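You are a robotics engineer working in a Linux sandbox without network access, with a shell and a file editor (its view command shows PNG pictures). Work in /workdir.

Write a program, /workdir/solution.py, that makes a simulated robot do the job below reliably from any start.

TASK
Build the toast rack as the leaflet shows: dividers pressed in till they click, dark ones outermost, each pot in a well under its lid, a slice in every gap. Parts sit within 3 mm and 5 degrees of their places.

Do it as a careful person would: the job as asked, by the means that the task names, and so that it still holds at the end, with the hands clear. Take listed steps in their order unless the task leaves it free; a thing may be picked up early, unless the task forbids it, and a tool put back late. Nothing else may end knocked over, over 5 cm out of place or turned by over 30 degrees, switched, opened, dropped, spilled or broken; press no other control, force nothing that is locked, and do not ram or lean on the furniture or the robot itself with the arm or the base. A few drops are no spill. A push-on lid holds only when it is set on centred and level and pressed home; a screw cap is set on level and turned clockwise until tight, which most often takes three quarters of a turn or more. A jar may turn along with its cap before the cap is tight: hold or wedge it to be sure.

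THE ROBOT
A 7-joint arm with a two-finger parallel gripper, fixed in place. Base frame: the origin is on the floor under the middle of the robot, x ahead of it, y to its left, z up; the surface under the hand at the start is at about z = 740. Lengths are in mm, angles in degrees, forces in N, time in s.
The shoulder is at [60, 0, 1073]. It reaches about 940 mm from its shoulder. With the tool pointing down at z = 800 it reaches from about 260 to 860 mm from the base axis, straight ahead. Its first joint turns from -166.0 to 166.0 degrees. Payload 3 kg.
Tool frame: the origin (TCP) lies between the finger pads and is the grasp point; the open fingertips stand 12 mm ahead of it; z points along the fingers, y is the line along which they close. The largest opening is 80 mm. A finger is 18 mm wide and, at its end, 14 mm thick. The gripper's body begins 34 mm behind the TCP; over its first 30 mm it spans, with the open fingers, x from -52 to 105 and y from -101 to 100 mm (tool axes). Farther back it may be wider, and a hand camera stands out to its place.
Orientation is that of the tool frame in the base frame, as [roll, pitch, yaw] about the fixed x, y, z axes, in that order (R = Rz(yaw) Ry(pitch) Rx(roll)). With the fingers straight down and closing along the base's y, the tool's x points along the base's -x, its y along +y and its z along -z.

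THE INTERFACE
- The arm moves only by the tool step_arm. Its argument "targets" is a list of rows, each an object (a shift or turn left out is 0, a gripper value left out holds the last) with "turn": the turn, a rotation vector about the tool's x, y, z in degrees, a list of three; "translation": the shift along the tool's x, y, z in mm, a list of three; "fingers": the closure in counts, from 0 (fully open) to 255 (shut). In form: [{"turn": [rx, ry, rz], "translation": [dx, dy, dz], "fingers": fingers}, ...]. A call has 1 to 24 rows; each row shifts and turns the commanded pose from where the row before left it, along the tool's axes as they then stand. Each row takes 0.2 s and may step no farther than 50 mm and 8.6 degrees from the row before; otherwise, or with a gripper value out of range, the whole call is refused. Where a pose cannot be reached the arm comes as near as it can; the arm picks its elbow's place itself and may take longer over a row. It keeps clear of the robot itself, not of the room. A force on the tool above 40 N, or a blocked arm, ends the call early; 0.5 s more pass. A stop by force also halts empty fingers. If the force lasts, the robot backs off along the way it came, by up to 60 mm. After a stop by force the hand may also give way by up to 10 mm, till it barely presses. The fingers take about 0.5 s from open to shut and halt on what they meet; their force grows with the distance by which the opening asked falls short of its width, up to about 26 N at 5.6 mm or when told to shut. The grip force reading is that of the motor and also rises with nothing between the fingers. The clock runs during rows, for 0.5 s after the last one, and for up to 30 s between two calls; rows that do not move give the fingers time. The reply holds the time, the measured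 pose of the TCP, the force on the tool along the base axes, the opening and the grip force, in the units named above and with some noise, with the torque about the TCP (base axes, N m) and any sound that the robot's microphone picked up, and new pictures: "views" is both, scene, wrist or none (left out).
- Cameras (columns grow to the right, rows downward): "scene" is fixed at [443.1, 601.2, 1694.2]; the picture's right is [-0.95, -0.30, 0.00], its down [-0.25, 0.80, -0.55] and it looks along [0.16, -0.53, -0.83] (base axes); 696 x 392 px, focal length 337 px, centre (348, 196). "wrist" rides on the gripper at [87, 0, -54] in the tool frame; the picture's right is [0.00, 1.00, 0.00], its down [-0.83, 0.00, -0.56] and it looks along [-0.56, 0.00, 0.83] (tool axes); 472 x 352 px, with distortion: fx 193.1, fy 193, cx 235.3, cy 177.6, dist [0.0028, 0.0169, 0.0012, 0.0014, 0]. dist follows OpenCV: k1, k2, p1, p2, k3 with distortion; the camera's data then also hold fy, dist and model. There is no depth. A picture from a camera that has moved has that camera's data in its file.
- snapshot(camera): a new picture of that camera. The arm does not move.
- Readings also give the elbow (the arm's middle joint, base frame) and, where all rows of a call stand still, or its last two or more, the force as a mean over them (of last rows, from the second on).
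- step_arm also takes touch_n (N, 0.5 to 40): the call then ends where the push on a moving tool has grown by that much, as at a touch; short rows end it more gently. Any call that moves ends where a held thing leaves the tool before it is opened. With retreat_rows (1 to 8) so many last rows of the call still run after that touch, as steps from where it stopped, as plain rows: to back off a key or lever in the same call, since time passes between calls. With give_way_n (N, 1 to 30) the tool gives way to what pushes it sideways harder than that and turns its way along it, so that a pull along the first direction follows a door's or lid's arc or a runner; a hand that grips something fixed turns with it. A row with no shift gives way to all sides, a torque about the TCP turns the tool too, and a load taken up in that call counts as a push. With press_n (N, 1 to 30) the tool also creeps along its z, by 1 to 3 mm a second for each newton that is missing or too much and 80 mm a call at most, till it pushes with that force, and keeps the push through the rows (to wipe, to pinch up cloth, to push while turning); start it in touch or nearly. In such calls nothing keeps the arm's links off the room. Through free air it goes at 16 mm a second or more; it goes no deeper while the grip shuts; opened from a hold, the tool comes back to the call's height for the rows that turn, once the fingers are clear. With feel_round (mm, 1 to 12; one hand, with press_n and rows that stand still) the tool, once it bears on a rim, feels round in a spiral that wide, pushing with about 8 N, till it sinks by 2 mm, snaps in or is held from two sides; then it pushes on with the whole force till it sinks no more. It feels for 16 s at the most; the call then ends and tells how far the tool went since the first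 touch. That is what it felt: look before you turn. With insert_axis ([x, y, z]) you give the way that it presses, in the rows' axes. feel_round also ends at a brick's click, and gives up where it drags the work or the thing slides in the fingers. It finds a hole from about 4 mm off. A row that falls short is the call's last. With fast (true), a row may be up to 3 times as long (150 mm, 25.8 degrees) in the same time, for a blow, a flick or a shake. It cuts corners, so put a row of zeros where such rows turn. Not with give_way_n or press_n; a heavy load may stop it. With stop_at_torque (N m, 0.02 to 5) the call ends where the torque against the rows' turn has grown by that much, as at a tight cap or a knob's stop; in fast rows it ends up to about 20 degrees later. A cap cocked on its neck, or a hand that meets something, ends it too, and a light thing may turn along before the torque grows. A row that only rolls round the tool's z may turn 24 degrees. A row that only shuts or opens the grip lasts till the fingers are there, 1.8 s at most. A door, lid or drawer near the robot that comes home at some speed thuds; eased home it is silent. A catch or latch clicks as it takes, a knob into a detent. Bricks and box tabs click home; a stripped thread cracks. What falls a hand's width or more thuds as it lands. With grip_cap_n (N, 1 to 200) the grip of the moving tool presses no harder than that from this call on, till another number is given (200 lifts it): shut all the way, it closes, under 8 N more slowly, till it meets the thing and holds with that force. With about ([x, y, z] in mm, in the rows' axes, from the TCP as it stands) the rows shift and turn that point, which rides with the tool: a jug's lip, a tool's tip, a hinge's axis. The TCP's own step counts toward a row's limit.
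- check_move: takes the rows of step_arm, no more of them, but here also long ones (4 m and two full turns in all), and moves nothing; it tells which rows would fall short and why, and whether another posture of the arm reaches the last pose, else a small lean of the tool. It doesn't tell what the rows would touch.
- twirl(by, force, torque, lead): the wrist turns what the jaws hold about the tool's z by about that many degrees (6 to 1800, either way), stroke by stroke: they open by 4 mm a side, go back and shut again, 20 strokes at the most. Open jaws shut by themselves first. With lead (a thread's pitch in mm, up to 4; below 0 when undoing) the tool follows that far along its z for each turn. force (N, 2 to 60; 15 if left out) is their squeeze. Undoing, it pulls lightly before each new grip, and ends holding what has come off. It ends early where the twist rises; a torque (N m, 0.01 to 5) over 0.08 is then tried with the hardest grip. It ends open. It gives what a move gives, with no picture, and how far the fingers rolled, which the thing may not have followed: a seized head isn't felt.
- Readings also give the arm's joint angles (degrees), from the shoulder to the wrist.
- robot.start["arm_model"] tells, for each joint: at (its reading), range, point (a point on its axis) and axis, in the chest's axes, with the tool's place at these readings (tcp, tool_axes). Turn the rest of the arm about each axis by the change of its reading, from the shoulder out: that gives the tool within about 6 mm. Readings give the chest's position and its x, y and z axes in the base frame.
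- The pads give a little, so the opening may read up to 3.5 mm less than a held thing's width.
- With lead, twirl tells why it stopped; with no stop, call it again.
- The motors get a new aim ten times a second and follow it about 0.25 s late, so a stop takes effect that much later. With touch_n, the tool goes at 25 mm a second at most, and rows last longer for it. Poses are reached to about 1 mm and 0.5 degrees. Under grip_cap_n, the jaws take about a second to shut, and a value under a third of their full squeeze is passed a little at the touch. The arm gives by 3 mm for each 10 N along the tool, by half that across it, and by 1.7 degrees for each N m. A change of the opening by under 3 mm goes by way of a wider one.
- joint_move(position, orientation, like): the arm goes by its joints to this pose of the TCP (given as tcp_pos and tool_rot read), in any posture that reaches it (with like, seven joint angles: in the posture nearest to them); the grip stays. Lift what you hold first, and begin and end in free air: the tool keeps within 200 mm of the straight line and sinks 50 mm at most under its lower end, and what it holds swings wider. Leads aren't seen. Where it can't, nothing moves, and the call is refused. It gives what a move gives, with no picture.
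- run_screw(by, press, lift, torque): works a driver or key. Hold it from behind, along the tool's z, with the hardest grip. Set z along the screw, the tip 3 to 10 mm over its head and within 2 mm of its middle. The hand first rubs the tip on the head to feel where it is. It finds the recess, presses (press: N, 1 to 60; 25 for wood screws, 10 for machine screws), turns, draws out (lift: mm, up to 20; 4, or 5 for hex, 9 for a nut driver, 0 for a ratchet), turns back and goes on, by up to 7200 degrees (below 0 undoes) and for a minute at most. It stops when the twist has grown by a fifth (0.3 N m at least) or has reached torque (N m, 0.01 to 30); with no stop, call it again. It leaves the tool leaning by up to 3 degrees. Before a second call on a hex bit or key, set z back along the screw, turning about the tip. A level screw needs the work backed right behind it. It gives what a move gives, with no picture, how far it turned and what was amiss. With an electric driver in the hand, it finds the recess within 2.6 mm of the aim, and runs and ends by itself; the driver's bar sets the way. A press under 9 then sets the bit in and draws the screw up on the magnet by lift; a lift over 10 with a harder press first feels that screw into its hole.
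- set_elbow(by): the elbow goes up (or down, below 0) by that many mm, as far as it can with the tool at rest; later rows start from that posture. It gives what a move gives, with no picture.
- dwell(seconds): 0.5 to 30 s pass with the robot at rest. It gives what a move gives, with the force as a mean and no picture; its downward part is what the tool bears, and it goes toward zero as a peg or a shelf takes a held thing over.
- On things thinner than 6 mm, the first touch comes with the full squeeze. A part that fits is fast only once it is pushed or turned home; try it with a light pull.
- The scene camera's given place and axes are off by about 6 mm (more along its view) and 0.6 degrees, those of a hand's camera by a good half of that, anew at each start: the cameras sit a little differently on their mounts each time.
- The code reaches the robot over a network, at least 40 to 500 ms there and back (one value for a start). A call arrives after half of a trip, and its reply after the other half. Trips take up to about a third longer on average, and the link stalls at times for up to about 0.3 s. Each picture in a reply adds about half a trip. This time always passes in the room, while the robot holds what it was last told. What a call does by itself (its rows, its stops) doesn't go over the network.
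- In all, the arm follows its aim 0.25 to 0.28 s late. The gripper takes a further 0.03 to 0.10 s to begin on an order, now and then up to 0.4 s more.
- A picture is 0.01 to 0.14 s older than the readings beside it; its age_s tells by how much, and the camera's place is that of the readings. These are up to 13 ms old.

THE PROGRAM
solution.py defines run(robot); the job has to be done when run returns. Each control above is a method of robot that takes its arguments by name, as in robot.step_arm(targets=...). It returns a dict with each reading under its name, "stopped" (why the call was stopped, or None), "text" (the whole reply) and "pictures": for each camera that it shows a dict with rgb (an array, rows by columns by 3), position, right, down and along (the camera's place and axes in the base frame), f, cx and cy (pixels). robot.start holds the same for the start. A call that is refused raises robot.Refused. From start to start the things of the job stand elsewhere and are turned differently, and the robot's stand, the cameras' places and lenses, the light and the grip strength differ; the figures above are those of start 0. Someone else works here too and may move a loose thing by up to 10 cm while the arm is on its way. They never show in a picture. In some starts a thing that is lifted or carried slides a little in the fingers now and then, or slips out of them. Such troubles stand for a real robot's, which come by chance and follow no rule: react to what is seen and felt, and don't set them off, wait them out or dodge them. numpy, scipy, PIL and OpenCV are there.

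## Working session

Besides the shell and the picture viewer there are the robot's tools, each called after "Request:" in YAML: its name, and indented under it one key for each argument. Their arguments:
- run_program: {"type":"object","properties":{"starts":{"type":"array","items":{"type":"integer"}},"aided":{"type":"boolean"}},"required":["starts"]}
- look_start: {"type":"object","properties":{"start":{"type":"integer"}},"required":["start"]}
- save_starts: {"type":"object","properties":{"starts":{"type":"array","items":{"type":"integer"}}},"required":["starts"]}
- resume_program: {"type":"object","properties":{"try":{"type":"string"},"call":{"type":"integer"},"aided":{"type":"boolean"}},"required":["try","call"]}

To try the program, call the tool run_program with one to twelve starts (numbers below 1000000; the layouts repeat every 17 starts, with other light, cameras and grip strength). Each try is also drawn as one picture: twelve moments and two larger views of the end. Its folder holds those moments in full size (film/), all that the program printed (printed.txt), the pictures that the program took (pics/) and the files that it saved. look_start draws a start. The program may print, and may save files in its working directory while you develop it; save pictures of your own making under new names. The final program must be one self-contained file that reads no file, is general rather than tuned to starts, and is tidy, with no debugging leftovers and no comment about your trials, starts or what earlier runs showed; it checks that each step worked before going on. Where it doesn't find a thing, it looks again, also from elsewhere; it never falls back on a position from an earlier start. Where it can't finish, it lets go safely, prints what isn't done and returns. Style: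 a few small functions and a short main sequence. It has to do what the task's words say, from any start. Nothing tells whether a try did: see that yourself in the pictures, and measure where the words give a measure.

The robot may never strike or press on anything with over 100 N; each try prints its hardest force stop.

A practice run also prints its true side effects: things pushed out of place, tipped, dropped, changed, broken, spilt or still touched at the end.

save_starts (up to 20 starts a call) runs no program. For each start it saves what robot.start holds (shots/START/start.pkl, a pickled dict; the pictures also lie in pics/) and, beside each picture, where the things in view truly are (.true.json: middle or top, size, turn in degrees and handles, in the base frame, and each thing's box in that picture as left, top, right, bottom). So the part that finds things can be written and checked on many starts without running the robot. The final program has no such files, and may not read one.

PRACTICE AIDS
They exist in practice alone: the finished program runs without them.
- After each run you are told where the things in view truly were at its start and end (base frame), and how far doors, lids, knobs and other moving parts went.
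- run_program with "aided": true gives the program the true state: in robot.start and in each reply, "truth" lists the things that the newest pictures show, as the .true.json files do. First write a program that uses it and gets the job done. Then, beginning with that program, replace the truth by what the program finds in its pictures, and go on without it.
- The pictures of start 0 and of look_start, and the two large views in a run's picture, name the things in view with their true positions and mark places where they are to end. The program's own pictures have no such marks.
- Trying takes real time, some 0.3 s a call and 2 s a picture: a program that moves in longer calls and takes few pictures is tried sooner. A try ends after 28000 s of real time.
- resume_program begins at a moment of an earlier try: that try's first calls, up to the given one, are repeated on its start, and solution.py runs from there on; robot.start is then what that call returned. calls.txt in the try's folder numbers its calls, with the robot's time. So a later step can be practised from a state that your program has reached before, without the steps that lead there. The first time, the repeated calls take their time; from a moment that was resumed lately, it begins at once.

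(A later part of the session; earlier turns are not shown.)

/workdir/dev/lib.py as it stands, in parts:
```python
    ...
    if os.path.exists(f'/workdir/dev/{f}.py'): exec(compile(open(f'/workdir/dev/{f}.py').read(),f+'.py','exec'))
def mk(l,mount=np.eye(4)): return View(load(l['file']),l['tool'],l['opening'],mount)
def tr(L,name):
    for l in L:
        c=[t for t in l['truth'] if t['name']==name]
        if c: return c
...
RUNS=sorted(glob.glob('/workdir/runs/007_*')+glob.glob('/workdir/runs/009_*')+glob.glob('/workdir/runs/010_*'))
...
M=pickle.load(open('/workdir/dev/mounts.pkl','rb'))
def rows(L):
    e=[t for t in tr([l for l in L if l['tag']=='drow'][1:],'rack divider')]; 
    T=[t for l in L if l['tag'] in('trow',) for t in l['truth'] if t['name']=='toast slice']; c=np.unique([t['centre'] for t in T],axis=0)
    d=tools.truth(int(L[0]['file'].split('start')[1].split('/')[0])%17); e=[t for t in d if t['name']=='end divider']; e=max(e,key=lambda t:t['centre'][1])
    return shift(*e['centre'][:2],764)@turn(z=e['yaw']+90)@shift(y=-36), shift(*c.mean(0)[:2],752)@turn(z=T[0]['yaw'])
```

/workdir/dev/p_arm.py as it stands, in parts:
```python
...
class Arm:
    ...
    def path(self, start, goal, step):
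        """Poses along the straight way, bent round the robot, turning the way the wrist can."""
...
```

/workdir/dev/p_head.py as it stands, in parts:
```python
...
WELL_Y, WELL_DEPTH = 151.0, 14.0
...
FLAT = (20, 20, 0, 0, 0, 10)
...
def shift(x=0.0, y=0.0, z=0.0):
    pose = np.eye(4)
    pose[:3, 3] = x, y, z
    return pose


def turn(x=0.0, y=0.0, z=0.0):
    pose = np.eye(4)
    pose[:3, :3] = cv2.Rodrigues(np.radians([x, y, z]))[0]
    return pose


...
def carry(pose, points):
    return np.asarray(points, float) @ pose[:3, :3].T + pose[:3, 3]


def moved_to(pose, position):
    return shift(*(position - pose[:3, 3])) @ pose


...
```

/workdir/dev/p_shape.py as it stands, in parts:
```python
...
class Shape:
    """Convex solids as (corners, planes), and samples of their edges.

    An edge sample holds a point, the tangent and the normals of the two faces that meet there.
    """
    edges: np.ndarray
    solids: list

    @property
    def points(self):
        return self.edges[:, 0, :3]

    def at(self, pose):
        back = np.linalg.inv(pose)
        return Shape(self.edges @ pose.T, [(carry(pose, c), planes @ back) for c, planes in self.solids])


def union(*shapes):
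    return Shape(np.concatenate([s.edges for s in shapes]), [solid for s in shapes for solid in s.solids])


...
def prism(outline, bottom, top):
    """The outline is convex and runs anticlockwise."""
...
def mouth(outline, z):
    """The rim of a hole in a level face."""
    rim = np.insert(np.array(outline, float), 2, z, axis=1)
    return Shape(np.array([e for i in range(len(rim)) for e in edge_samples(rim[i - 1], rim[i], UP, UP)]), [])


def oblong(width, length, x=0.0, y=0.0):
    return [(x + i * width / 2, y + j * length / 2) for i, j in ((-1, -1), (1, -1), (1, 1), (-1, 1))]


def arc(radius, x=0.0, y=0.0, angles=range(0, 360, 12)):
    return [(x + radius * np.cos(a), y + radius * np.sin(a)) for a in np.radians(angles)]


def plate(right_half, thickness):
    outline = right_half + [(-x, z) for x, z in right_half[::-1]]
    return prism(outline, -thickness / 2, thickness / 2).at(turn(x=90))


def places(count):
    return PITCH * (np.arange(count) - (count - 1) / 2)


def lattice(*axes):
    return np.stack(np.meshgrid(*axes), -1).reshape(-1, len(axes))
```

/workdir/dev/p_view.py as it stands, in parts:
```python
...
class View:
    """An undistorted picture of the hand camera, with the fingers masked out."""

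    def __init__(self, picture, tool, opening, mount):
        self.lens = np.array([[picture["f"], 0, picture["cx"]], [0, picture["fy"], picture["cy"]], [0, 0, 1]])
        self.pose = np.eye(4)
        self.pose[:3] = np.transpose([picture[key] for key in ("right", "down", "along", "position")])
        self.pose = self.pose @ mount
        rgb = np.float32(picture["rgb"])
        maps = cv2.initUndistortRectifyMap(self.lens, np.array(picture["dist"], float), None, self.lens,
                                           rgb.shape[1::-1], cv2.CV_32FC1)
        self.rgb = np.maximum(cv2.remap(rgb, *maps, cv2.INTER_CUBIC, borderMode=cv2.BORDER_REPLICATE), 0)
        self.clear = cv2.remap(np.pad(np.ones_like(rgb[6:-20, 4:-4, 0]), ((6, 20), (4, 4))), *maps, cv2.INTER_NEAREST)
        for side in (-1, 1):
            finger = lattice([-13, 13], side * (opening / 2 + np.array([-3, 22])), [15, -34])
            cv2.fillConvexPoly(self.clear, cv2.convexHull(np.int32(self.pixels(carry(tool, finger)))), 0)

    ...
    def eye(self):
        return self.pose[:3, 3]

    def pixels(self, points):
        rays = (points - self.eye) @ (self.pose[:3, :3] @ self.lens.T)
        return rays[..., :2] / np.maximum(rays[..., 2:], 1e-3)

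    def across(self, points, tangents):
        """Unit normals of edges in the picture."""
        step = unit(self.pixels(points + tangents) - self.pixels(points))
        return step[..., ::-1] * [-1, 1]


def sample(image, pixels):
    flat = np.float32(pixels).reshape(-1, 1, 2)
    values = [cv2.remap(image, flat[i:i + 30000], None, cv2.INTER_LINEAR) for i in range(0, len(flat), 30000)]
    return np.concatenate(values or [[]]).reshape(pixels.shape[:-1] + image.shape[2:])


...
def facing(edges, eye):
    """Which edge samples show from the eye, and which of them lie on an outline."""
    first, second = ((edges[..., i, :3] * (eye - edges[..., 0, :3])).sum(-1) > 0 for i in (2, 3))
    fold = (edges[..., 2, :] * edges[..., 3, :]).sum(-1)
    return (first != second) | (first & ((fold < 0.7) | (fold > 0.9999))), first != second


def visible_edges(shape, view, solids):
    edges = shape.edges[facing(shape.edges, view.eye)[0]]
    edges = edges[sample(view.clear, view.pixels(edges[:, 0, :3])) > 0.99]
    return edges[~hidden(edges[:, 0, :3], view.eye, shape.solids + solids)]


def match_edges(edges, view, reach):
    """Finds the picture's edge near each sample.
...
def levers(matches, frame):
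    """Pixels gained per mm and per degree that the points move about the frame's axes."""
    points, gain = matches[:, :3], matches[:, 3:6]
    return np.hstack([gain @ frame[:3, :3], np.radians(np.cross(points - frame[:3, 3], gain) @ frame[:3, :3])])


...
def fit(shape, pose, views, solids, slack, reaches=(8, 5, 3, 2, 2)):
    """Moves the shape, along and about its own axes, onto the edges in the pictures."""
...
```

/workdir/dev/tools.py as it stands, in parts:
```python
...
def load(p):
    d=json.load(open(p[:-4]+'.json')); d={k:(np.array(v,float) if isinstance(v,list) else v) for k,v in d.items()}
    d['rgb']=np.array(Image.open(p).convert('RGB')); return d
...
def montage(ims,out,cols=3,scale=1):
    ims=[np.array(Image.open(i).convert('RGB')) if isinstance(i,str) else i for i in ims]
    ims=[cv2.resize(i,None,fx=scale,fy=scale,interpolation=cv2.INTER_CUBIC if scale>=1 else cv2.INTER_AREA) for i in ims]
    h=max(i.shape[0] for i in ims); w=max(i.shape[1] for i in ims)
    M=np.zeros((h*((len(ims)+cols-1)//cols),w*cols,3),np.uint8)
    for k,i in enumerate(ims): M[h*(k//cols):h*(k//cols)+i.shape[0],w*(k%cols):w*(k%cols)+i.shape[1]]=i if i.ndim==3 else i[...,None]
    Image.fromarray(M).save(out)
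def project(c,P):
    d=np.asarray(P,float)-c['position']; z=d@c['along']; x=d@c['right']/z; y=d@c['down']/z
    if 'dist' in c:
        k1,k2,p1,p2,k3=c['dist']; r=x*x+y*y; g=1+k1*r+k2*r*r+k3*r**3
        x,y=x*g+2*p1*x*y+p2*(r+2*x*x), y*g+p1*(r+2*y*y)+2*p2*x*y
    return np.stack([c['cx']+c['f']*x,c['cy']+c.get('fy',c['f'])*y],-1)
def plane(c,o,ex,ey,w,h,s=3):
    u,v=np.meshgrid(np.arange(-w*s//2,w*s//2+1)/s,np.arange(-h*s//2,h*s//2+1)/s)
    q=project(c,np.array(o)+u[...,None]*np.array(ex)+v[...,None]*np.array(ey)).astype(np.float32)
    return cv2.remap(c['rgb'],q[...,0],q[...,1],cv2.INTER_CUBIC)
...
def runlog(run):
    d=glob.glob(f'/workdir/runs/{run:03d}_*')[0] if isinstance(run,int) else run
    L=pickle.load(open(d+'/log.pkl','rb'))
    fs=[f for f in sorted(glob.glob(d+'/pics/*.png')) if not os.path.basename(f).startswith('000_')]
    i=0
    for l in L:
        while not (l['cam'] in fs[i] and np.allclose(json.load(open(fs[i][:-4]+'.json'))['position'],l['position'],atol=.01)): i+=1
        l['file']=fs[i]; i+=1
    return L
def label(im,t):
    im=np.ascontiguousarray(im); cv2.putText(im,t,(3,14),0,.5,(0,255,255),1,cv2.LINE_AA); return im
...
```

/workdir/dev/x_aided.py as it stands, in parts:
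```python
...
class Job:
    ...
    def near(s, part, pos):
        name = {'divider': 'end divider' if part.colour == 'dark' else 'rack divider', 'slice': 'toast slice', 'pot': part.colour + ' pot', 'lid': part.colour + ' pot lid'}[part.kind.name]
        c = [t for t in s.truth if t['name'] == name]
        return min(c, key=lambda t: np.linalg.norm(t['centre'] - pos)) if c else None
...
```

View /workdir/pics/b.png

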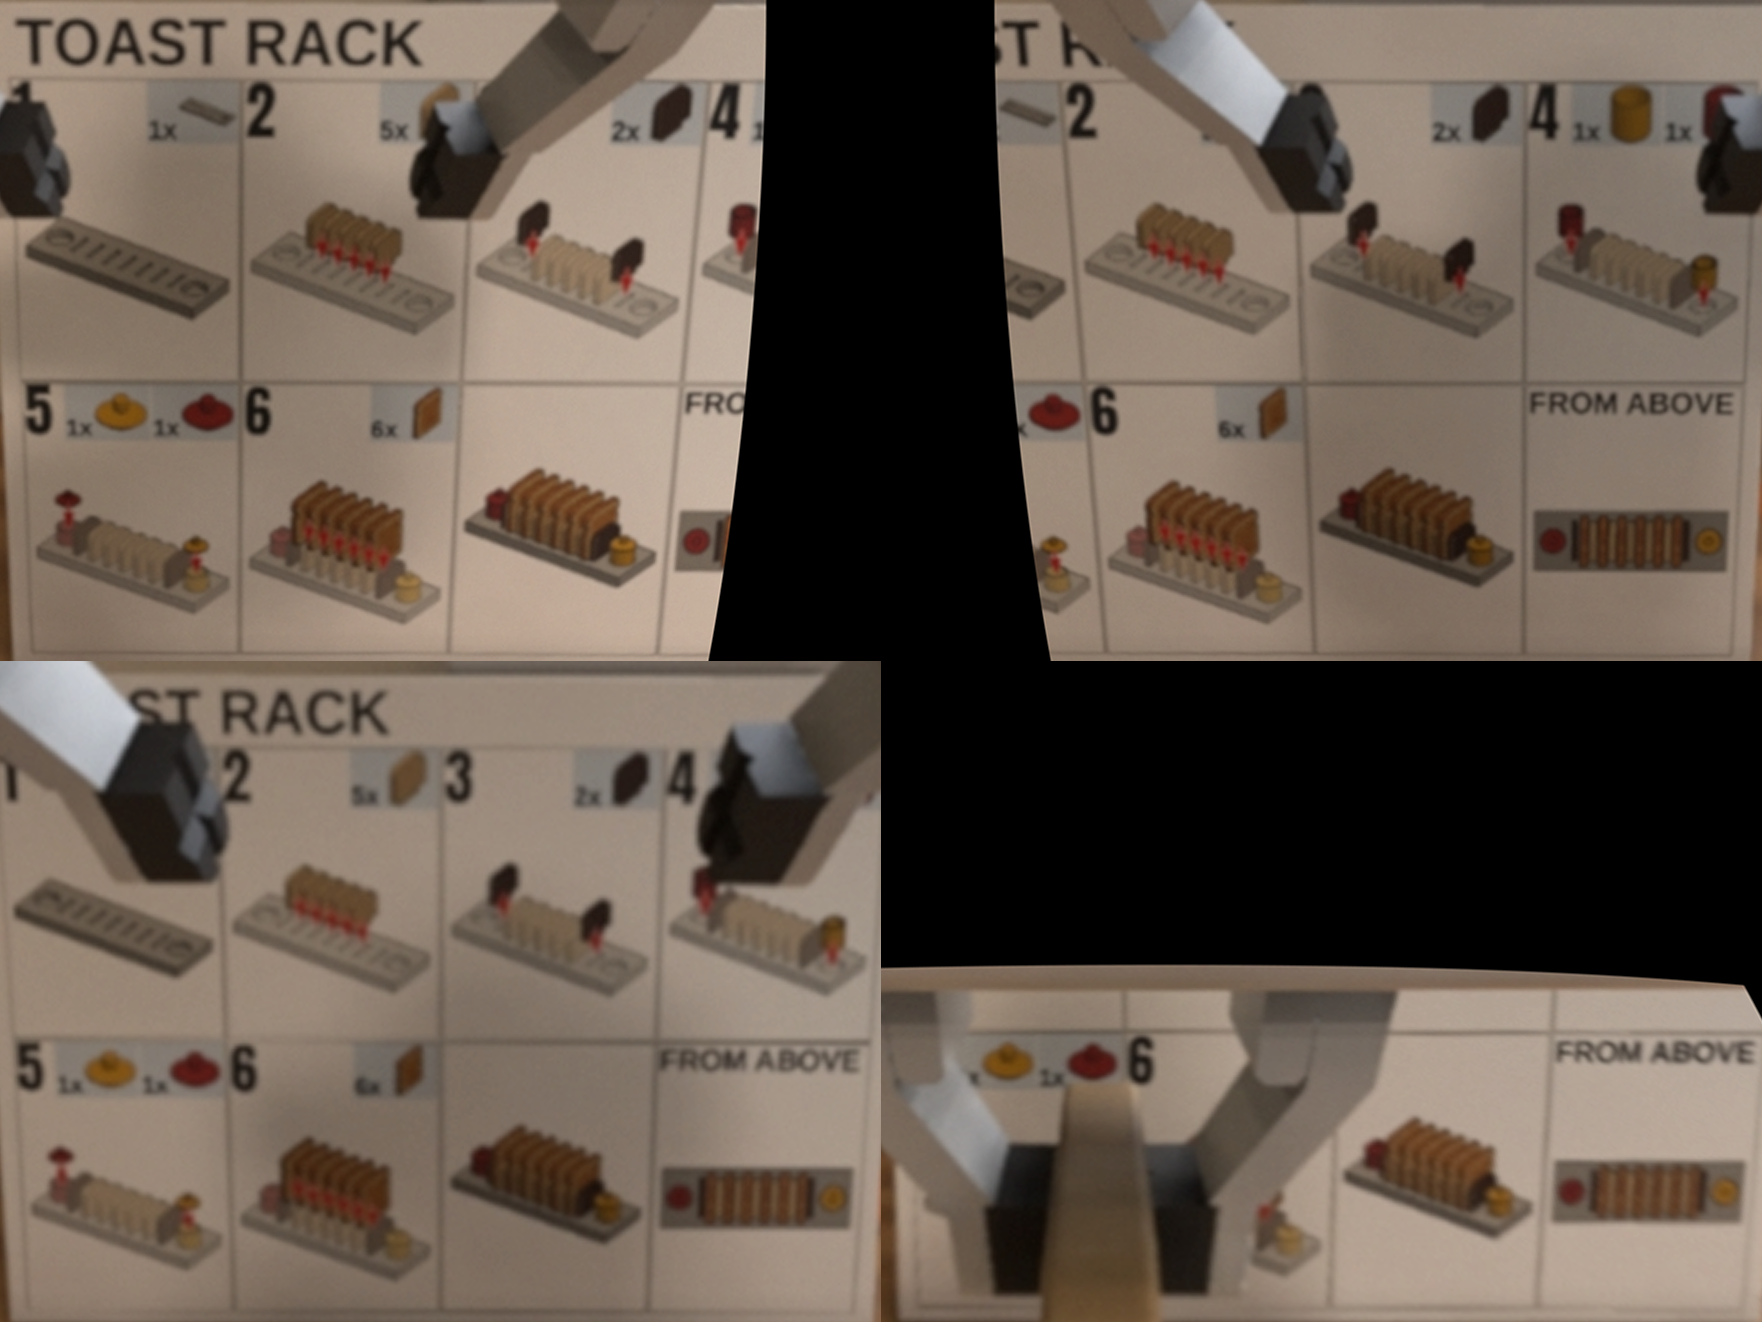

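```bash
cd /workdir/dev; cat > t2.py <<'E'
from lib import *
info={}
for r in RUNS+sorted(glob.glob('/workdir/runs/008_*')):
    s=int(r.split('start')[1])%17
    for l in pickle.load(open(r+'/log.pkl','rb')):
        for t in l['truth']:
            if 'leaflet' in t['name']: info.setdefault(s,set()).add((t['name'],tuple(t['centre']),t['yaw']))
for s in sorted(info): print(s,info[s])
pickle.dump(info,open('leaf.pkl','wb'))
ims=[]
for r in RUNS:
    s=int(r.split('start')[1])%17
    for n,C,yaw in info.pop(s,[]):
      if n[0]=='s':
        R=turn(z=yaw+90)@turn(y=36); P=shift(*C)@R; L=runlog(r); o=[]
        for l in L[::2]:
            if l['cam']=='wrist' and np.linalg.norm(np.subtract(l['position'],C))<400:
                v=mk(l,M[r][1]); o.append((sample(v.clear,v.pixels(carry(P,lattice([0],np.linspace(-200,200,9),np.linspace(-150,150,7))))).mean(),v))
        v=max(o,key=lambda x:x[0])[1]; a,b=np.meshgrid(np.arange(220,-220,-.8),np.arange(165,-165,-.8))
        ims.append(label(np.uint8((sample(v.rgb,v.pixels(P[:3,3]+a[...,None]*P[:3,1]+b[...,None]*P[:3,2]))*1.3).clip(0,255)),str(s)))
C=np.array([979,100,873.]); up=np.array([np.sin(np.radians(35)),0,np.cos(np.radians(35))])
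for f in ('002','003'): ims.append(np.uint8((tools.plane(load(f'/workdir/runs/002_start0/pics/{f}_wrist.png'),C+up*108+[0,-116 if f=='002' else -84,0],[0,-1,0],-up,44,40,10)*1.8).clip(0,255)))
montage(ims,'../pics/b.png',3)
E
python3 t2.py
```

```text
4 {('toast rack leaflet', (1026.0, -57.0, 873.0), -88.0)}
7 {('toast rack leaflet', (928.0, -124.0, 873.0), -90.0), ('serving leaflet', (690.0, 222.0, 493.0), 0.0)}
16 {('toast rack leaflet', (694.0, -608.0, 873.0), -134.0)}
```

View /workdir/pics/b.png

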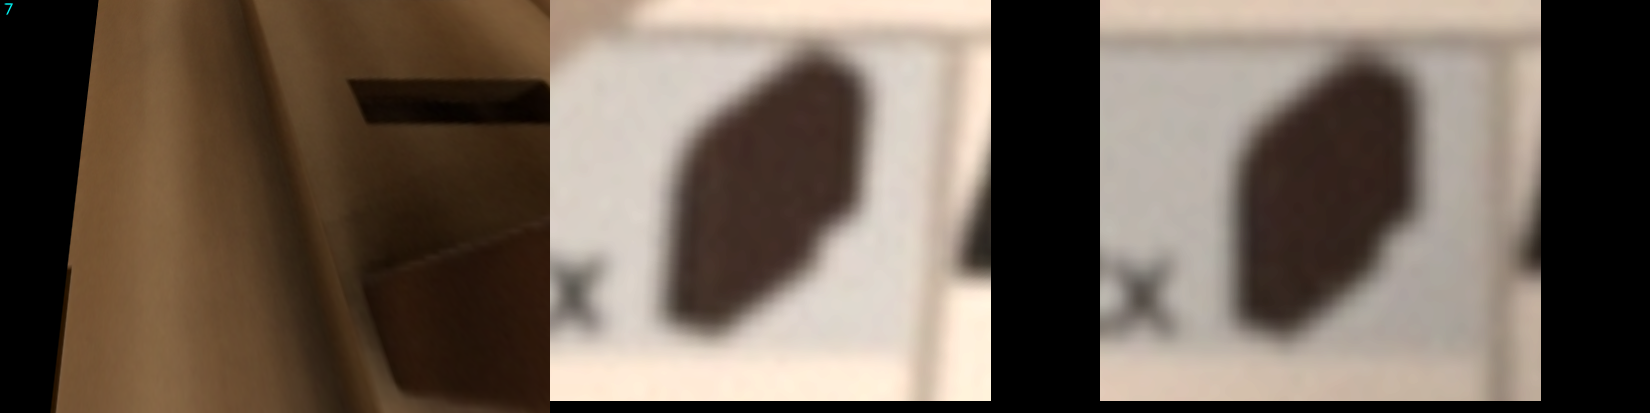

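```bash
cd /workdir/dev
cat > t2.py <<'E'
from lib import *
def pfit(make,p,cases,slack,reaches=(4,3,2,2,2)):
    p=np.array(p,float)
    for reach in reaches:
        sh=make(*p); d=[(make(*(p+1e-3*e)).points-sh.points)/1e-3 for e in np.eye(len(p))]
        sh.edges=np.concatenate([sh.edges,np.pad(np.stack(d,1),((0,0),(0,0),(0,1)))],1)
        A=np.eye(len(p))*.3; b=np.zeros(len(p)); R=[]
        for c in cases:
            c[0]=fit(sh,c[0],c[1],c[2],slack,(reach,))
            J=[];Mm=[]
            for v in c[1]:
                e=visible_edges(sh.at(c[0]),v,c[2]); mt=match_edges(e,v,reach)
                if not len(mt): continue
                idx=np.abs(e[None,:,0,:3]-mt[:,None,:3]).sum(2).argmin(1)
                J.append(np.hstack([np.einsum('npk,nk->np',e[idx,4:,:3],mt[:,3:6]),levers(mt,c[0])*np.array(slack)])); Mm.append(mt)
            J=np.vstack(J);Mm=np.vstack(Mm); w=Mm[:,7]/(1+(Mm[:,6]/(reach/2))**2)**2; R+=list(Mm[:,6])
            H=(J.T*w)@J; g=(J.T*w)@Mm[:,6]; n=len(p); K=H[:n,n:]@np.linalg.inv(H[n:,n:]+np.eye(6))
            A+=H[:n,:n]-K@H[n:,:n]; b+=g[:n]-K@g[n:]
        p+=np.linalg.solve(A,b)*1.3; print(p.round(1),np.median(np.abs(R)).round(2))
    return p
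def pl(o,t): return prism(o,-t/2,t/2).at(turn(x=90))
def div(w,h,t,r1,r2): return pl([(w,0)]+arc(r2,w-r2,h-r2,range(0,91,15))+arc(r1,r1-w,h-r1,range(90,181,30))+[(-w,0)],t)
def drow(w,h,t,r1,r2,cw,cl,bl,b0,b1,bz): return union(*[div(w,h,t,r1,r2).at(shift(y=y)) for y in places(7)],prism(oblong(b1-b0,bl,x=(b0+b1)/2),-24,bz),prism(oblong(cw,cl),bz,0))
def trow(w,w2,h,h2,t,r,bw,bl,rw,rt,rh): return union(*[pl([(w,0)]+arc(r,w2-r,h-r,range(0,91,15))+[(0,h2)]+arc(r,r-w2,h-r,range(90,181,15))+[(-w,0)],t).at(shift(y=y)) for y in places(6)],prism(oblong(bw,bl),-12,0),*[prism(oblong(rw,rt,y=y),0,rh) for y in places(7)])
def lid(R,z0,z1,r,z2,z3): return union(prism(arc(R),z0,z1),prism(arc(r,angles=range(0,360,30)),z2,z3))
def pot(R,z0,z1,r): return union(prism(arc(R),z0,z1),mouth(arc(r),z1))
C={k:[] for k in 'dtlp'}
for r in RUNS[12::2]:
    L=runlog(r); Q,m=M[r]; d,t=rows(L)
    ex=[mk(l,m) for l in L if l['tag']=='calib']
    C['d'].append([d,[mk(l,m) for l in L if l['tag'] in('drow','dividerlight0:hover')]+ex,[]]); C['t'].append([t,[mk(l,m) for l in L if l['tag'] in('trow','slice0:hover')]+ex,[]])
    for k,tag,n,h in(('l','lidjam0','jam pot lid',14),('l','lidhoney0','honey pot lid',14),('p','potjam0','jam pot',24),('p','pothoney0','honey pot',24)):
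        S=[l for l in L if l['tag'] in(tag+':look',tag+':hover')][:3]
        if len(S)==3 and tr(S,n) and tr(S,n)[0]['tilt']==0: C[k].append([shift(*tr(S,n)[0]['centre'])@shift(z=-h),[mk(l,m) for l in S],[]])
pfit(drow,[42.01,62.01,12.01,14.01,28.01,90.1,256.1,260.1,-160.1,50.1,-14.01],C['d'],FLAT)
pfit(trow,[50.1,52.4,103.1,105.1,16.1,22.1,140.1,250.1,120.1,16.1,24.1],C['t'],FLAT)
pfit(lid,[25.01,7.01,11.01,7.51,14.01,28.01],C['l'],(5,5,0,0,0,0))
pfit(pot,[24.01,.01,48.01,21.01],C['p'],(5,5,0,0,0,0))
E
time python3 t2.py
```

```text
[  41.5   61.5   11.4   13.6   28.6   89.   255.2  259.  -158.9   50.1
  -15.4] 0.62
[  41.5   61.5   11.5   13.8   28.9   89.2  255.4  259.2 -158.9   50.3
  -15.4] 0.38
[  41.5   61.5   11.5   13.8   29.2   89.3  255.3  259.3 -159.    50.3
  -15.3] 0.36
[  41.5   61.5   11.5   13.8   29.3   89.4  255.2  259.3 -159.    50.3
  -15.3] 0.35
[  41.5   61.5   11.5   13.8   29.4   89.4  255.2  259.3 -159.    50.3
  -15.3] 0.35
[ 49.8  51.5 102.5 103.6  15.7  17.9 138.7 249.9 118.6  16.6  23.3] 0.76
[ 49.6  51.1 102.5 102.9  15.7  16.4 138.4 249.8 117.6  16.7  23.2] 0.62
[ 49.6  50.9 102.6 102.7  15.7  16.  138.4 249.7 117.2  16.8  23.2] 0.56
[ 49.5  50.8 102.6 102.5  15.8  15.7 138.3 249.5 116.9  16.8  23.1] 0.56
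[ 49.5  50.7 102.6 102.3  15.8  15.5 138.3 249.4 116.6  16.8  23.1] 0.56
[24.7  7.9 10.6  7.6 14.3 27.7] 0.52
[24.8  8.2 10.6  7.8 14.6 27.3] 0.39
[24.8  8.1 10.5  7.9 14.8 27.1] 0.37
[24.8  7.9 10.4  8.  15.  26.9] 0.36
[24.8  7.8 10.4  8.1 15.  26.9] 0.36
[23.8 -0.1 48.1 20.7] 0.54
[23.7  0.3 48.1 20.7] 0.45
[23.8  0.7 48.1 20.7] 0.43
[23.8  1.1 48.1 20.7] 0.43
[23.8  1.5 48.1 20.7] 0.42
real	0m11.712s
user	0m14.579s
sys	0m0.564s
```

```bash
cd /workdir/dev; python3 - <<'E'
s=open('p_shape.py').read()
s=s.replace('''def plate(right_half, thickness):
    outline = right_half + [(-x, z) for x, z in right_half[::-1]]
    return prism(outline, -thickness / 2, thickness / 2).at(turn(x=90))
''','''def plate(width, height, thickness, front_radius, back_radius):
    """An upright plate whose two top corners are rounded."""
    back = arc(back_radius, width / 2 - back_radius, height - back_radius, range(0, 91, 15))
    front = arc(front_radius, front_radius - width / 2, height - front_radius, range(90, 181, 30))
    return prism([(width / 2, 0), *back, *front, (-width / 2, 0)], -thickness / 2, thickness / 2).at(turn(x=90))
''')
open('p_shape.py','w').write(s)
E
cat > p_kit.py <<'E'


BASE = union(prism(oblong(120, 374), -26, 0), *(mouth(oblong(50, 8, y=y), 0) for y in places(7)),
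             *(mouth(arc(25.3, y=y), 0) for y in (-WELL_Y, WELL_Y)))
COMB = union(prism(oblong(210, 260, x=-54.5), -24, -14), prism(oblong(90, 256), -14, 0))
BREAD_BOARD = union(prism(oblong(139, 250), -12, 0), *(prism(oblong(117, 17, y=y), 0, 23.5) for y in places(7)))
LEAFLET = prism(oblong(4, 420, x=2), 0, 322).at(turn(y=35))
DIVIDER_SHAPE = union(plate(83, 61.5, 11.5, 14, 29.5), prism(oblong(49, 7.5), -12, 0))
SLICE_SHAPE = plate(101, 102.5, 15.8, 16, 16)
POT_SHAPE = union(prism(arc(23.8), 0, 48), mouth(arc(20.7), 48))
LID_SHAPE = union(prism(arc(24.8), 7.5, 10.5), prism(arc(8, angles=range(0, 360, 30)), 14.5, 27.5),
                  prism(arc(19), 0, 7.5))
E
cat > t2.py <<'E'
from lib import *
D={}
rng=np.random.default_rng(0)
for r in RUNS[:12]+RUNS[15:18]+RUNS[19:20]+RUNS[-1:]:
    L=runlog(r); Q,m=M[r]; d,t=rows(L)
    S=[l for l in L if l['tag'] in('survey','calib','drow','trow') and l['cam']=='wrist']; V=[mk(l,m) for l in S]
    def col(P):
        o=[]
        for v in V:
            q=v.pixels(P); o.append(sample(v.rgb,q)[sample(v.clear,q)>.99])
        return np.vstack(o)
    w=col(carry(Q,lattice([-50,-40,40,50],np.arange(-170,171,10),[0]))); white=np.percentile(w,75,axis=0); print(r[14:],white.round(),end='; ')
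    T={x['name']:x for l in S for x in l['truth']}
    P={'marble':carry(Q,lattice([-50,50],np.arange(-170,171,40),[0])),'table':carry(Q,lattice([-90,90],np.arange(-170,171,40),[-26])),
       'light':carry(d,lattice([-20,-10,0,10],[-108,-72,0,72,108],[62])),'dark':carry(d,lattice([-20,-15,-10,-5,0,5,10],[-36,36],[62])),'board':carry(d,lattice([-140,-100],[-100,-50,0,50,100],[-14])),
       'toast':carry(t,lattice([-30,-10,10,30],places(6),[102]))}
    for c in('jam','honey'): P[c]=np.vstack([T[n]['centre']+rng.uniform(-12,12,(12,3))*[1,1,0] for n in(c+' pot',c+' pot lid')])
    for k,p in P.items(): D.setdefault(k,[]).append((col(p)+3)/white)
    H=np.zeros(1)
ims=[]
for k,c in D.items():
    c=np.vstack(c); u=np.log(c[:,0]/c[:,1]); v=np.log(c[:,2]/c[:,1]); print('\n',k,*[np.percentile(x,[5,25,50,75,95]).round(2) for x in(u,v,c[:,0])],end='')
    H=np.histogram2d(v,u,[300,200],[[-2.5,.5],[-.25,1.75]])[0]; H=cv2.resize(np.uint8(255*np.log1p(H)/np.log1p(H.max())),None,fx=2,fy=2,interpolation=0); H=cv2.cvtColor(H,cv2.COLOR_GRAY2RGB)
    H[::100]=(0,90,0); H[:,50::100]=(0,90,0); ims.append(label(H,k))
montage(ims,'../pics/b.png',4,.8)
E
time python3 t2.py
```

```text
007_start1 [165. 160. 157.]; 007_start10 [183. 187. 183.]; 007_start11 [152. 148. 146.]; 007_start12 [167. 161. 156.]; 007_start16 [170. 165. 162.]; 007_start2 [147. 142. 137.]; 007_start3 [170. 165. 159.]; 007_start4 [181. 173. 167.]; 007_start5 [145. 142. 139.]; 007_start6 [188. 182. 175.]; 007_start7 [158. 155. 155.]; 007_start9 [166. 160. 154.]; 010_start13 [199. 192. 191.]; 010_start14 [176. 182. 185.]; 010_start15 [191. 189. 188.]; 010_start17 [178. 172. 164.]; 010_start8 [154. 149. 146.]; 
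 marble [-0.02 -0.    0.01  0.01  0.03] [-0.04 -0.02 -0.01  0.    0.02] [0.66 0.82 0.93 1.02 1.12]
 table [0.19 0.26 0.29 0.32 0.34] [-0.47 -0.41 -0.37 -0.27 -0.14] [0.52 0.62 0.69 0.75 0.87]
 light [0.13 0.16 0.18 0.2  0.24] [-0.38 -0.33 -0.3  -0.26 -0.22] [0.68 0.78 0.85 0.92 1.01]
 dark [0.08 0.18 0.28 0.34 0.38] [-0.29 -0.24 -0.17 -0.07  0.02] [0.29 0.33 0.36 0.4  0.5 ]
 board [0.24 0.27 0.28 0.29 0.31] [-0.46 -0.42 -0.4  -0.37 -0.27] [0.58 0.68 0.74 0.8  0.87]
 toast [0.29 0.32 0.34 0.41 0.46] [-0.59 -0.54 -0.49 -0.47 -0.45] [0.88 0.98 1.03 1.1  1.21]
 jam [0.24 0.78 1.05 1.31 1.84] [-0.37 -0.21 -0.13 -0.05  0.08] [0.14 0.31 0.49 0.62 0.86]
 honey [0.16 0.29 0.33 0.4  0.53] [-2.39 -1.8  -1.43 -0.93 -0.28] [0.26 0.52 0.7  0.85 1.04]
real	0m3.002s
user	0m3.335s
sys	0m0.354s
```

View /workdir/pics/b.png

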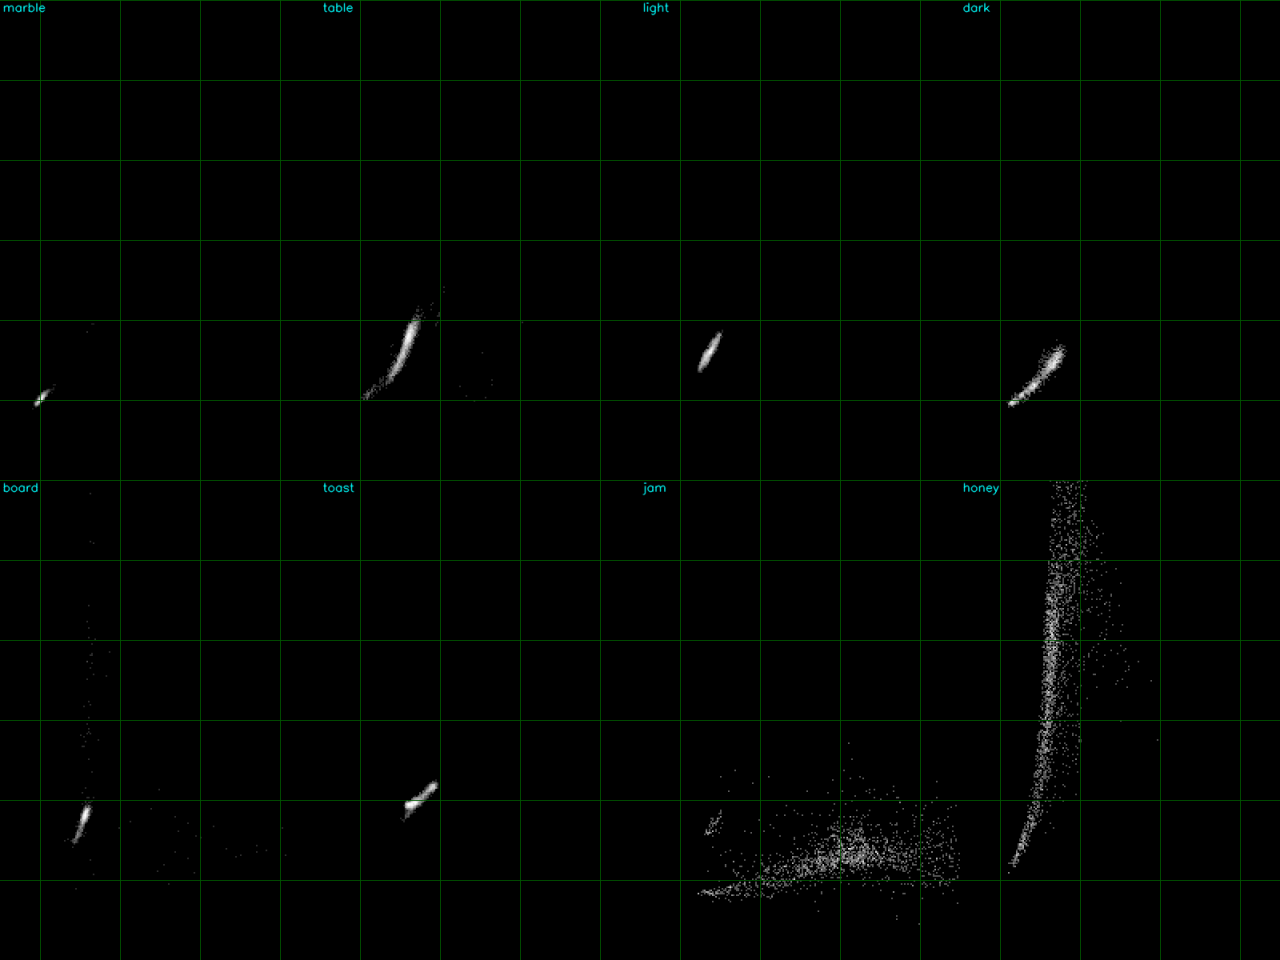

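```bash
cd /workdir/dev; cat > p_search.py <<'E'


# ---------------------------------------------------------------- searching

def ramp(values, low, high):
    return np.clip((values - low) / (high - low), 0, 1)


def tint(view, colour):
    """How much each pixel looks like that material, from 0 to 1."""
    red, green, blue = cv2.split((cv2.GaussianBlur(view.rgb, (0, 0), 0.7) + 3) / view.white)
    warm, sunny = np.log(red / green), np.log(green / blue)
    light = ramp(sunny - 1.45 * warm, -0.04, 0.02) * ramp(sunny, 0.12, 0.2) * ramp(sunny, 0.7, 0.5) * ramp(red, 0.3, 0.45)
    dark = ramp(red, 0.56, 0.42) * ramp(sunny - warm, 0.1, 0) * ramp(warm - sunny, 0.4, 0.25)
    return {
        "white": ramp(np.hypot(warm, sunny), 0.25, 0.15) * ramp(red, 0.35, 0.5),
        "wood": ramp(warm, 0.08, 0.14) * ramp(warm, 0.46, 0.4) * ramp(red, 0.3, 0.4),
        "light": light, "dark": dark, "dividers": np.maximum(light, dark),
        "toast": ramp(red * (warm + sunny), 0.55, 0.75) * ramp(warm - 0.4 * sunny, 0, 0.08),
        "jam": ramp(warm - 1.2 * sunny, 0.15, 0.35),
        "honey": ramp(sunny - 1.8 * warm, 0.05, 0.3) * ramp(warm, 0, 0.1),
    }[colour]


def clue_maps(view, colour, blur):
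    """Per pixel: the doubled direction of edges, and the slope of the material's tint."""
    logs = cv2.GaussianBlur(np.log(view.rgb + 15), (0, 0), 0.8)
    dy, dx = np.gradient(logs, axis=(0, 1))
    grain = np.dstack([(dx * dx - dy * dy).sum(2), (2 * dx * dy).sum(2)]) / ((dx * dx + dy * dy).sum(2) + 0.006)[..., None]
    slope = np.dstack(np.gradient(tint(view, colour))[::-1])
    return cv2.GaussianBlur(np.dstack([grain * (1 + blur / 4), slope * 2.5 * (0.5 + blur)]), (0, 0), blur)


def paint_tops(canvas, solids, project):
    """Fills the outline of each solid with the height of its top."""
    for corners, _ in sorted(solids, key=lambda solid: solid[0][:, 2].max()):
        outline = project(corners)
        if np.abs(outline).max() < 5000:
            cv2.fillConvexPoly(canvas, cv2.convexHull(np.int32(np.round(outline))), float(corners[:, 2].max()))
    return canvas


def scorer(shape, colour, views, solids, blur):
    """A function that tells for many poses of the shape how well each agrees with the pictures."""
    edges = shape.edges[RANDOM.permutation(len(shape.edges))[:int(700 / blur)]]
    maps = [(clue_maps(v, colour, blur), np.maximum(paint_tops(0 * v.clear, solids, v.pixels), 2000 * (1 - v.clear)) - 2000)
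            for v in views]

    def scores(poses):
        total, count, expected = np.zeros((3, len(poses)))
        for view, (clues, cover) in zip(views, maps):
            shown, outline = facing(edges, np.einsum("kij,ki->kj", poses[:, :3, :3], view.eye - poses[:, :3, 3]))
            expected += shown.sum(1) / len(views)
            points = np.moveaxis(poses[:, :3] @ edges[:, 0].T, 1, 2)[shown]
            pixels = view.pixels(points)
            free = sample(cover, pixels) + 2000 < points[:, 2] + 5
            pose, edge = (index[free] for index in np.nonzero(shown))
            points, pixels, axes = points[free], pixels[free], poses[pose, :3, :3]
            nx, ny = view.across(points, np.einsum("nij,nj->ni", axes, edges[edge, 1, :3])).T
            ox, oy = (view.pixels(points + np.einsum("nij,nj->ni", axes, edges[:, 2:, :3].sum(1)[edge])) - pixels).T
            cos, sin, gx, gy = sample(clues, pixels).T
            inward = -np.sign(nx * ox + ny * oy) * (nx * gx + ny * gy) * outline[pose, edge]
            total += np.bincount(pose, cos * (nx * nx - ny * ny) + sin * 2 * nx * ny + inward, len(poses))
            count += np.bincount(pose, minlength=len(poses))
        return total / (count + 0.25 * expected)

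    return lambda poses: np.concatenate([scores(poses[i:i + 2000]) for i in range(0, len(poses), 2000)])


def jitter(spread, count):
    """Random small motions."""
    steps = RANDOM.normal(size=(count, 6)) * spread
    poses = np.tile(np.eye(4), (count, 1, 1))
    poses[:, :3, :3], poses[:, :3, 3] = Rotation.from_rotvec(steps[:, 3:], degrees=True).as_matrix(), steps[:, :3]
    return poses


def search(shape, colour, guesses, views, solids, slack):
    """Climbs from the best guesses, from coarse to fine; gives (score, pose) pairs, the best first."""
    middle, radius = shape.middle, np.linalg.norm(shape.points.std(0))
    for blur, keep, strides in ((4, 80, (10, 7, 5)), (2, 30, (5, 3, 2))):
        scores = scorer(shape, colour, views, solids, blur)
        guesses = guesses[np.argsort(-scores(guesses))[:keep]]
        for stride in strides:
            spread = stride * np.repeat([0.7, 40 / radius], 3) * np.sign(slack)
            moves = shift(*middle) @ np.vstack([[np.eye(4)], jitter(spread, 24)]) @ shift(*-middle)
            trials = guesses[:, None] @ moves
            guesses = trials[np.arange(len(trials)), scores(trials.reshape(-1, 4, 4)).reshape(len(trials), -1).argmax(1)]
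    poses = np.array([fit(shape, p, views, solids, slack, (3, 2, 2)) for p in guesses[np.argsort(-scores(guesses))[:6]]])
    marks = scorer(shape, colour, views, solids, 1)(poses)
    return marks.max(), poses[marks.argmax()]


def likely_spots(colour, views, height, size, count, near=None):
    """Random places at that height, drawn where the pictures show a patch of that material and size."""
    cells = lattice(*[np.arange(-1100, 1100, 5.0)] * 2, [height])
    shown = sum(sample(np.dstack([tint(v, colour) * v.clear, v.clear]), v.pixels(cells)) for v in views)
    share = (shown[:, 0] / (shown[:, 1] + 0.5)).reshape(440, 440)
    patch = cv2.GaussianBlur(share, (0, 0), size / 20) - cv2.GaussianBlur(share, (0, 0), size / 6)
    weight = np.maximum(patch.ravel(), 0) ** 3 + 1e-9
    if near is not None:
        weight = (weight + 0.002) * np.exp(-(np.linalg.norm(cells[:, :2] - near[:2], axis=1) / 110) ** 4)
    return cells[RANDOM.choice(len(cells), count, p=weight / weight.sum())]


def spun(spots, attitudes):
    """Poses at the spots, each in one of the attitudes and turned at random about the vertical."""
    poses = jitter([2, 2, 0, 0, 0, 1000], len(spots)) @ RANDOM.choice(attitudes, len(spots))
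    poses[:, :3, 3] += spots
    return poses
E
python3 - <<'E'
s=open('p_view.py').read()
s=s.replace('''    """Which edge samples show from the eye, and which of them lie on an outline."""
    first, second = ((edges[..., i, :3] * (eye - edges[..., 0, :3])).sum(-1) > 0 for i in (2, 3))
    fold = (edges[..., 2, :] * edges[..., 3, :]).sum(-1)
''','''    """Which edge samples show from the eye, or from several, and which of them lie on an outline."""
    first, second = (eye @ edges[:, i, :3].T > (edges[:, i] * edges[:, 0]).sum(1) for i in (2, 3))
    fold = (edges[:, 2] * edges[:, 3]).sum(1)
''')
s=s.replace("opening, mount):","opening, mount, white):").replace("        self.pose = self.pose @ mount\n","        self.pose, self.white = self.pose @ mount, np.float32(white)\n")
open('p_view.py','w').write(s)
s=open('p_shape.py').read()
s=s.replace('''    def at(self, pose):''','''    @property
    def middle(self):
        return (self.points.min(0) + self.points.max(0)) / 2

    def at(self, pose):''')
open('p_shape.py','w').write(s)
s=open('p_head.py').read()
s=s.replace("FLAT = ","RANDOM = np.random.default_rng(0)\nFREE = (20, 20, 20, 20, 20, 20)\nFLAT = ")
open('p_head.py','w').write(s)
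s=open('lib.py').read()
s=s.replace("def mk(l,mount=np.eye(4)): return View(load(l['file']),l['tool'],l['opening'],mount)","""W=pickle.load(open('/workdir/dev/whites.pkl','rb')) if os.path.exists('/workdir/dev/whites.pkl') else {}
def mk(l,mount=None): return View(load(l['file']),l['tool'],l['opening'],np.eye(4) if mount is None else mount,(170,166,162) if mount is None else W.get(l['file'].split('/pics')[0],(170,166,162)))""")
open('lib.py','w').write(s)
E
cat > t2.py <<'E'
from lib import *
for r in RUNS:
    L=runlog(r); Q,m=M[r]; o=[]
    for v in [mk(l,m) for l in L if l['tag']=='calib']:
        q=v.pixels(carry(Q,lattice([-50,-40,40,50],np.arange(-170,171,10),[0]))); o.append(sample(v.rgb,q)[sample(v.clear,q)>.99])
    W[r]=np.percentile(np.vstack(o),75,axis=0)
pickle.dump(W,open('whites.pkl','wb'))
r=RUNS[-4]; L=runlog(r); ims=[]
for l in [L[2],[l for l in L if 'lost' in l['tag']][1]]:
    v=mk(l,M[r][1]); ims+=[np.uint8(v.rgb.clip(0,255))]+[label(cv2.cvtColor(np.uint8(255*tint(v,c)),cv2.COLOR_GRAY2RGB),c) for c in('white','wood','light','dark','toast','jam','honey')]
montage(ims,'../pics/b.png',4,.8)
E
python3 t2.py
```

```text
(no output)
```

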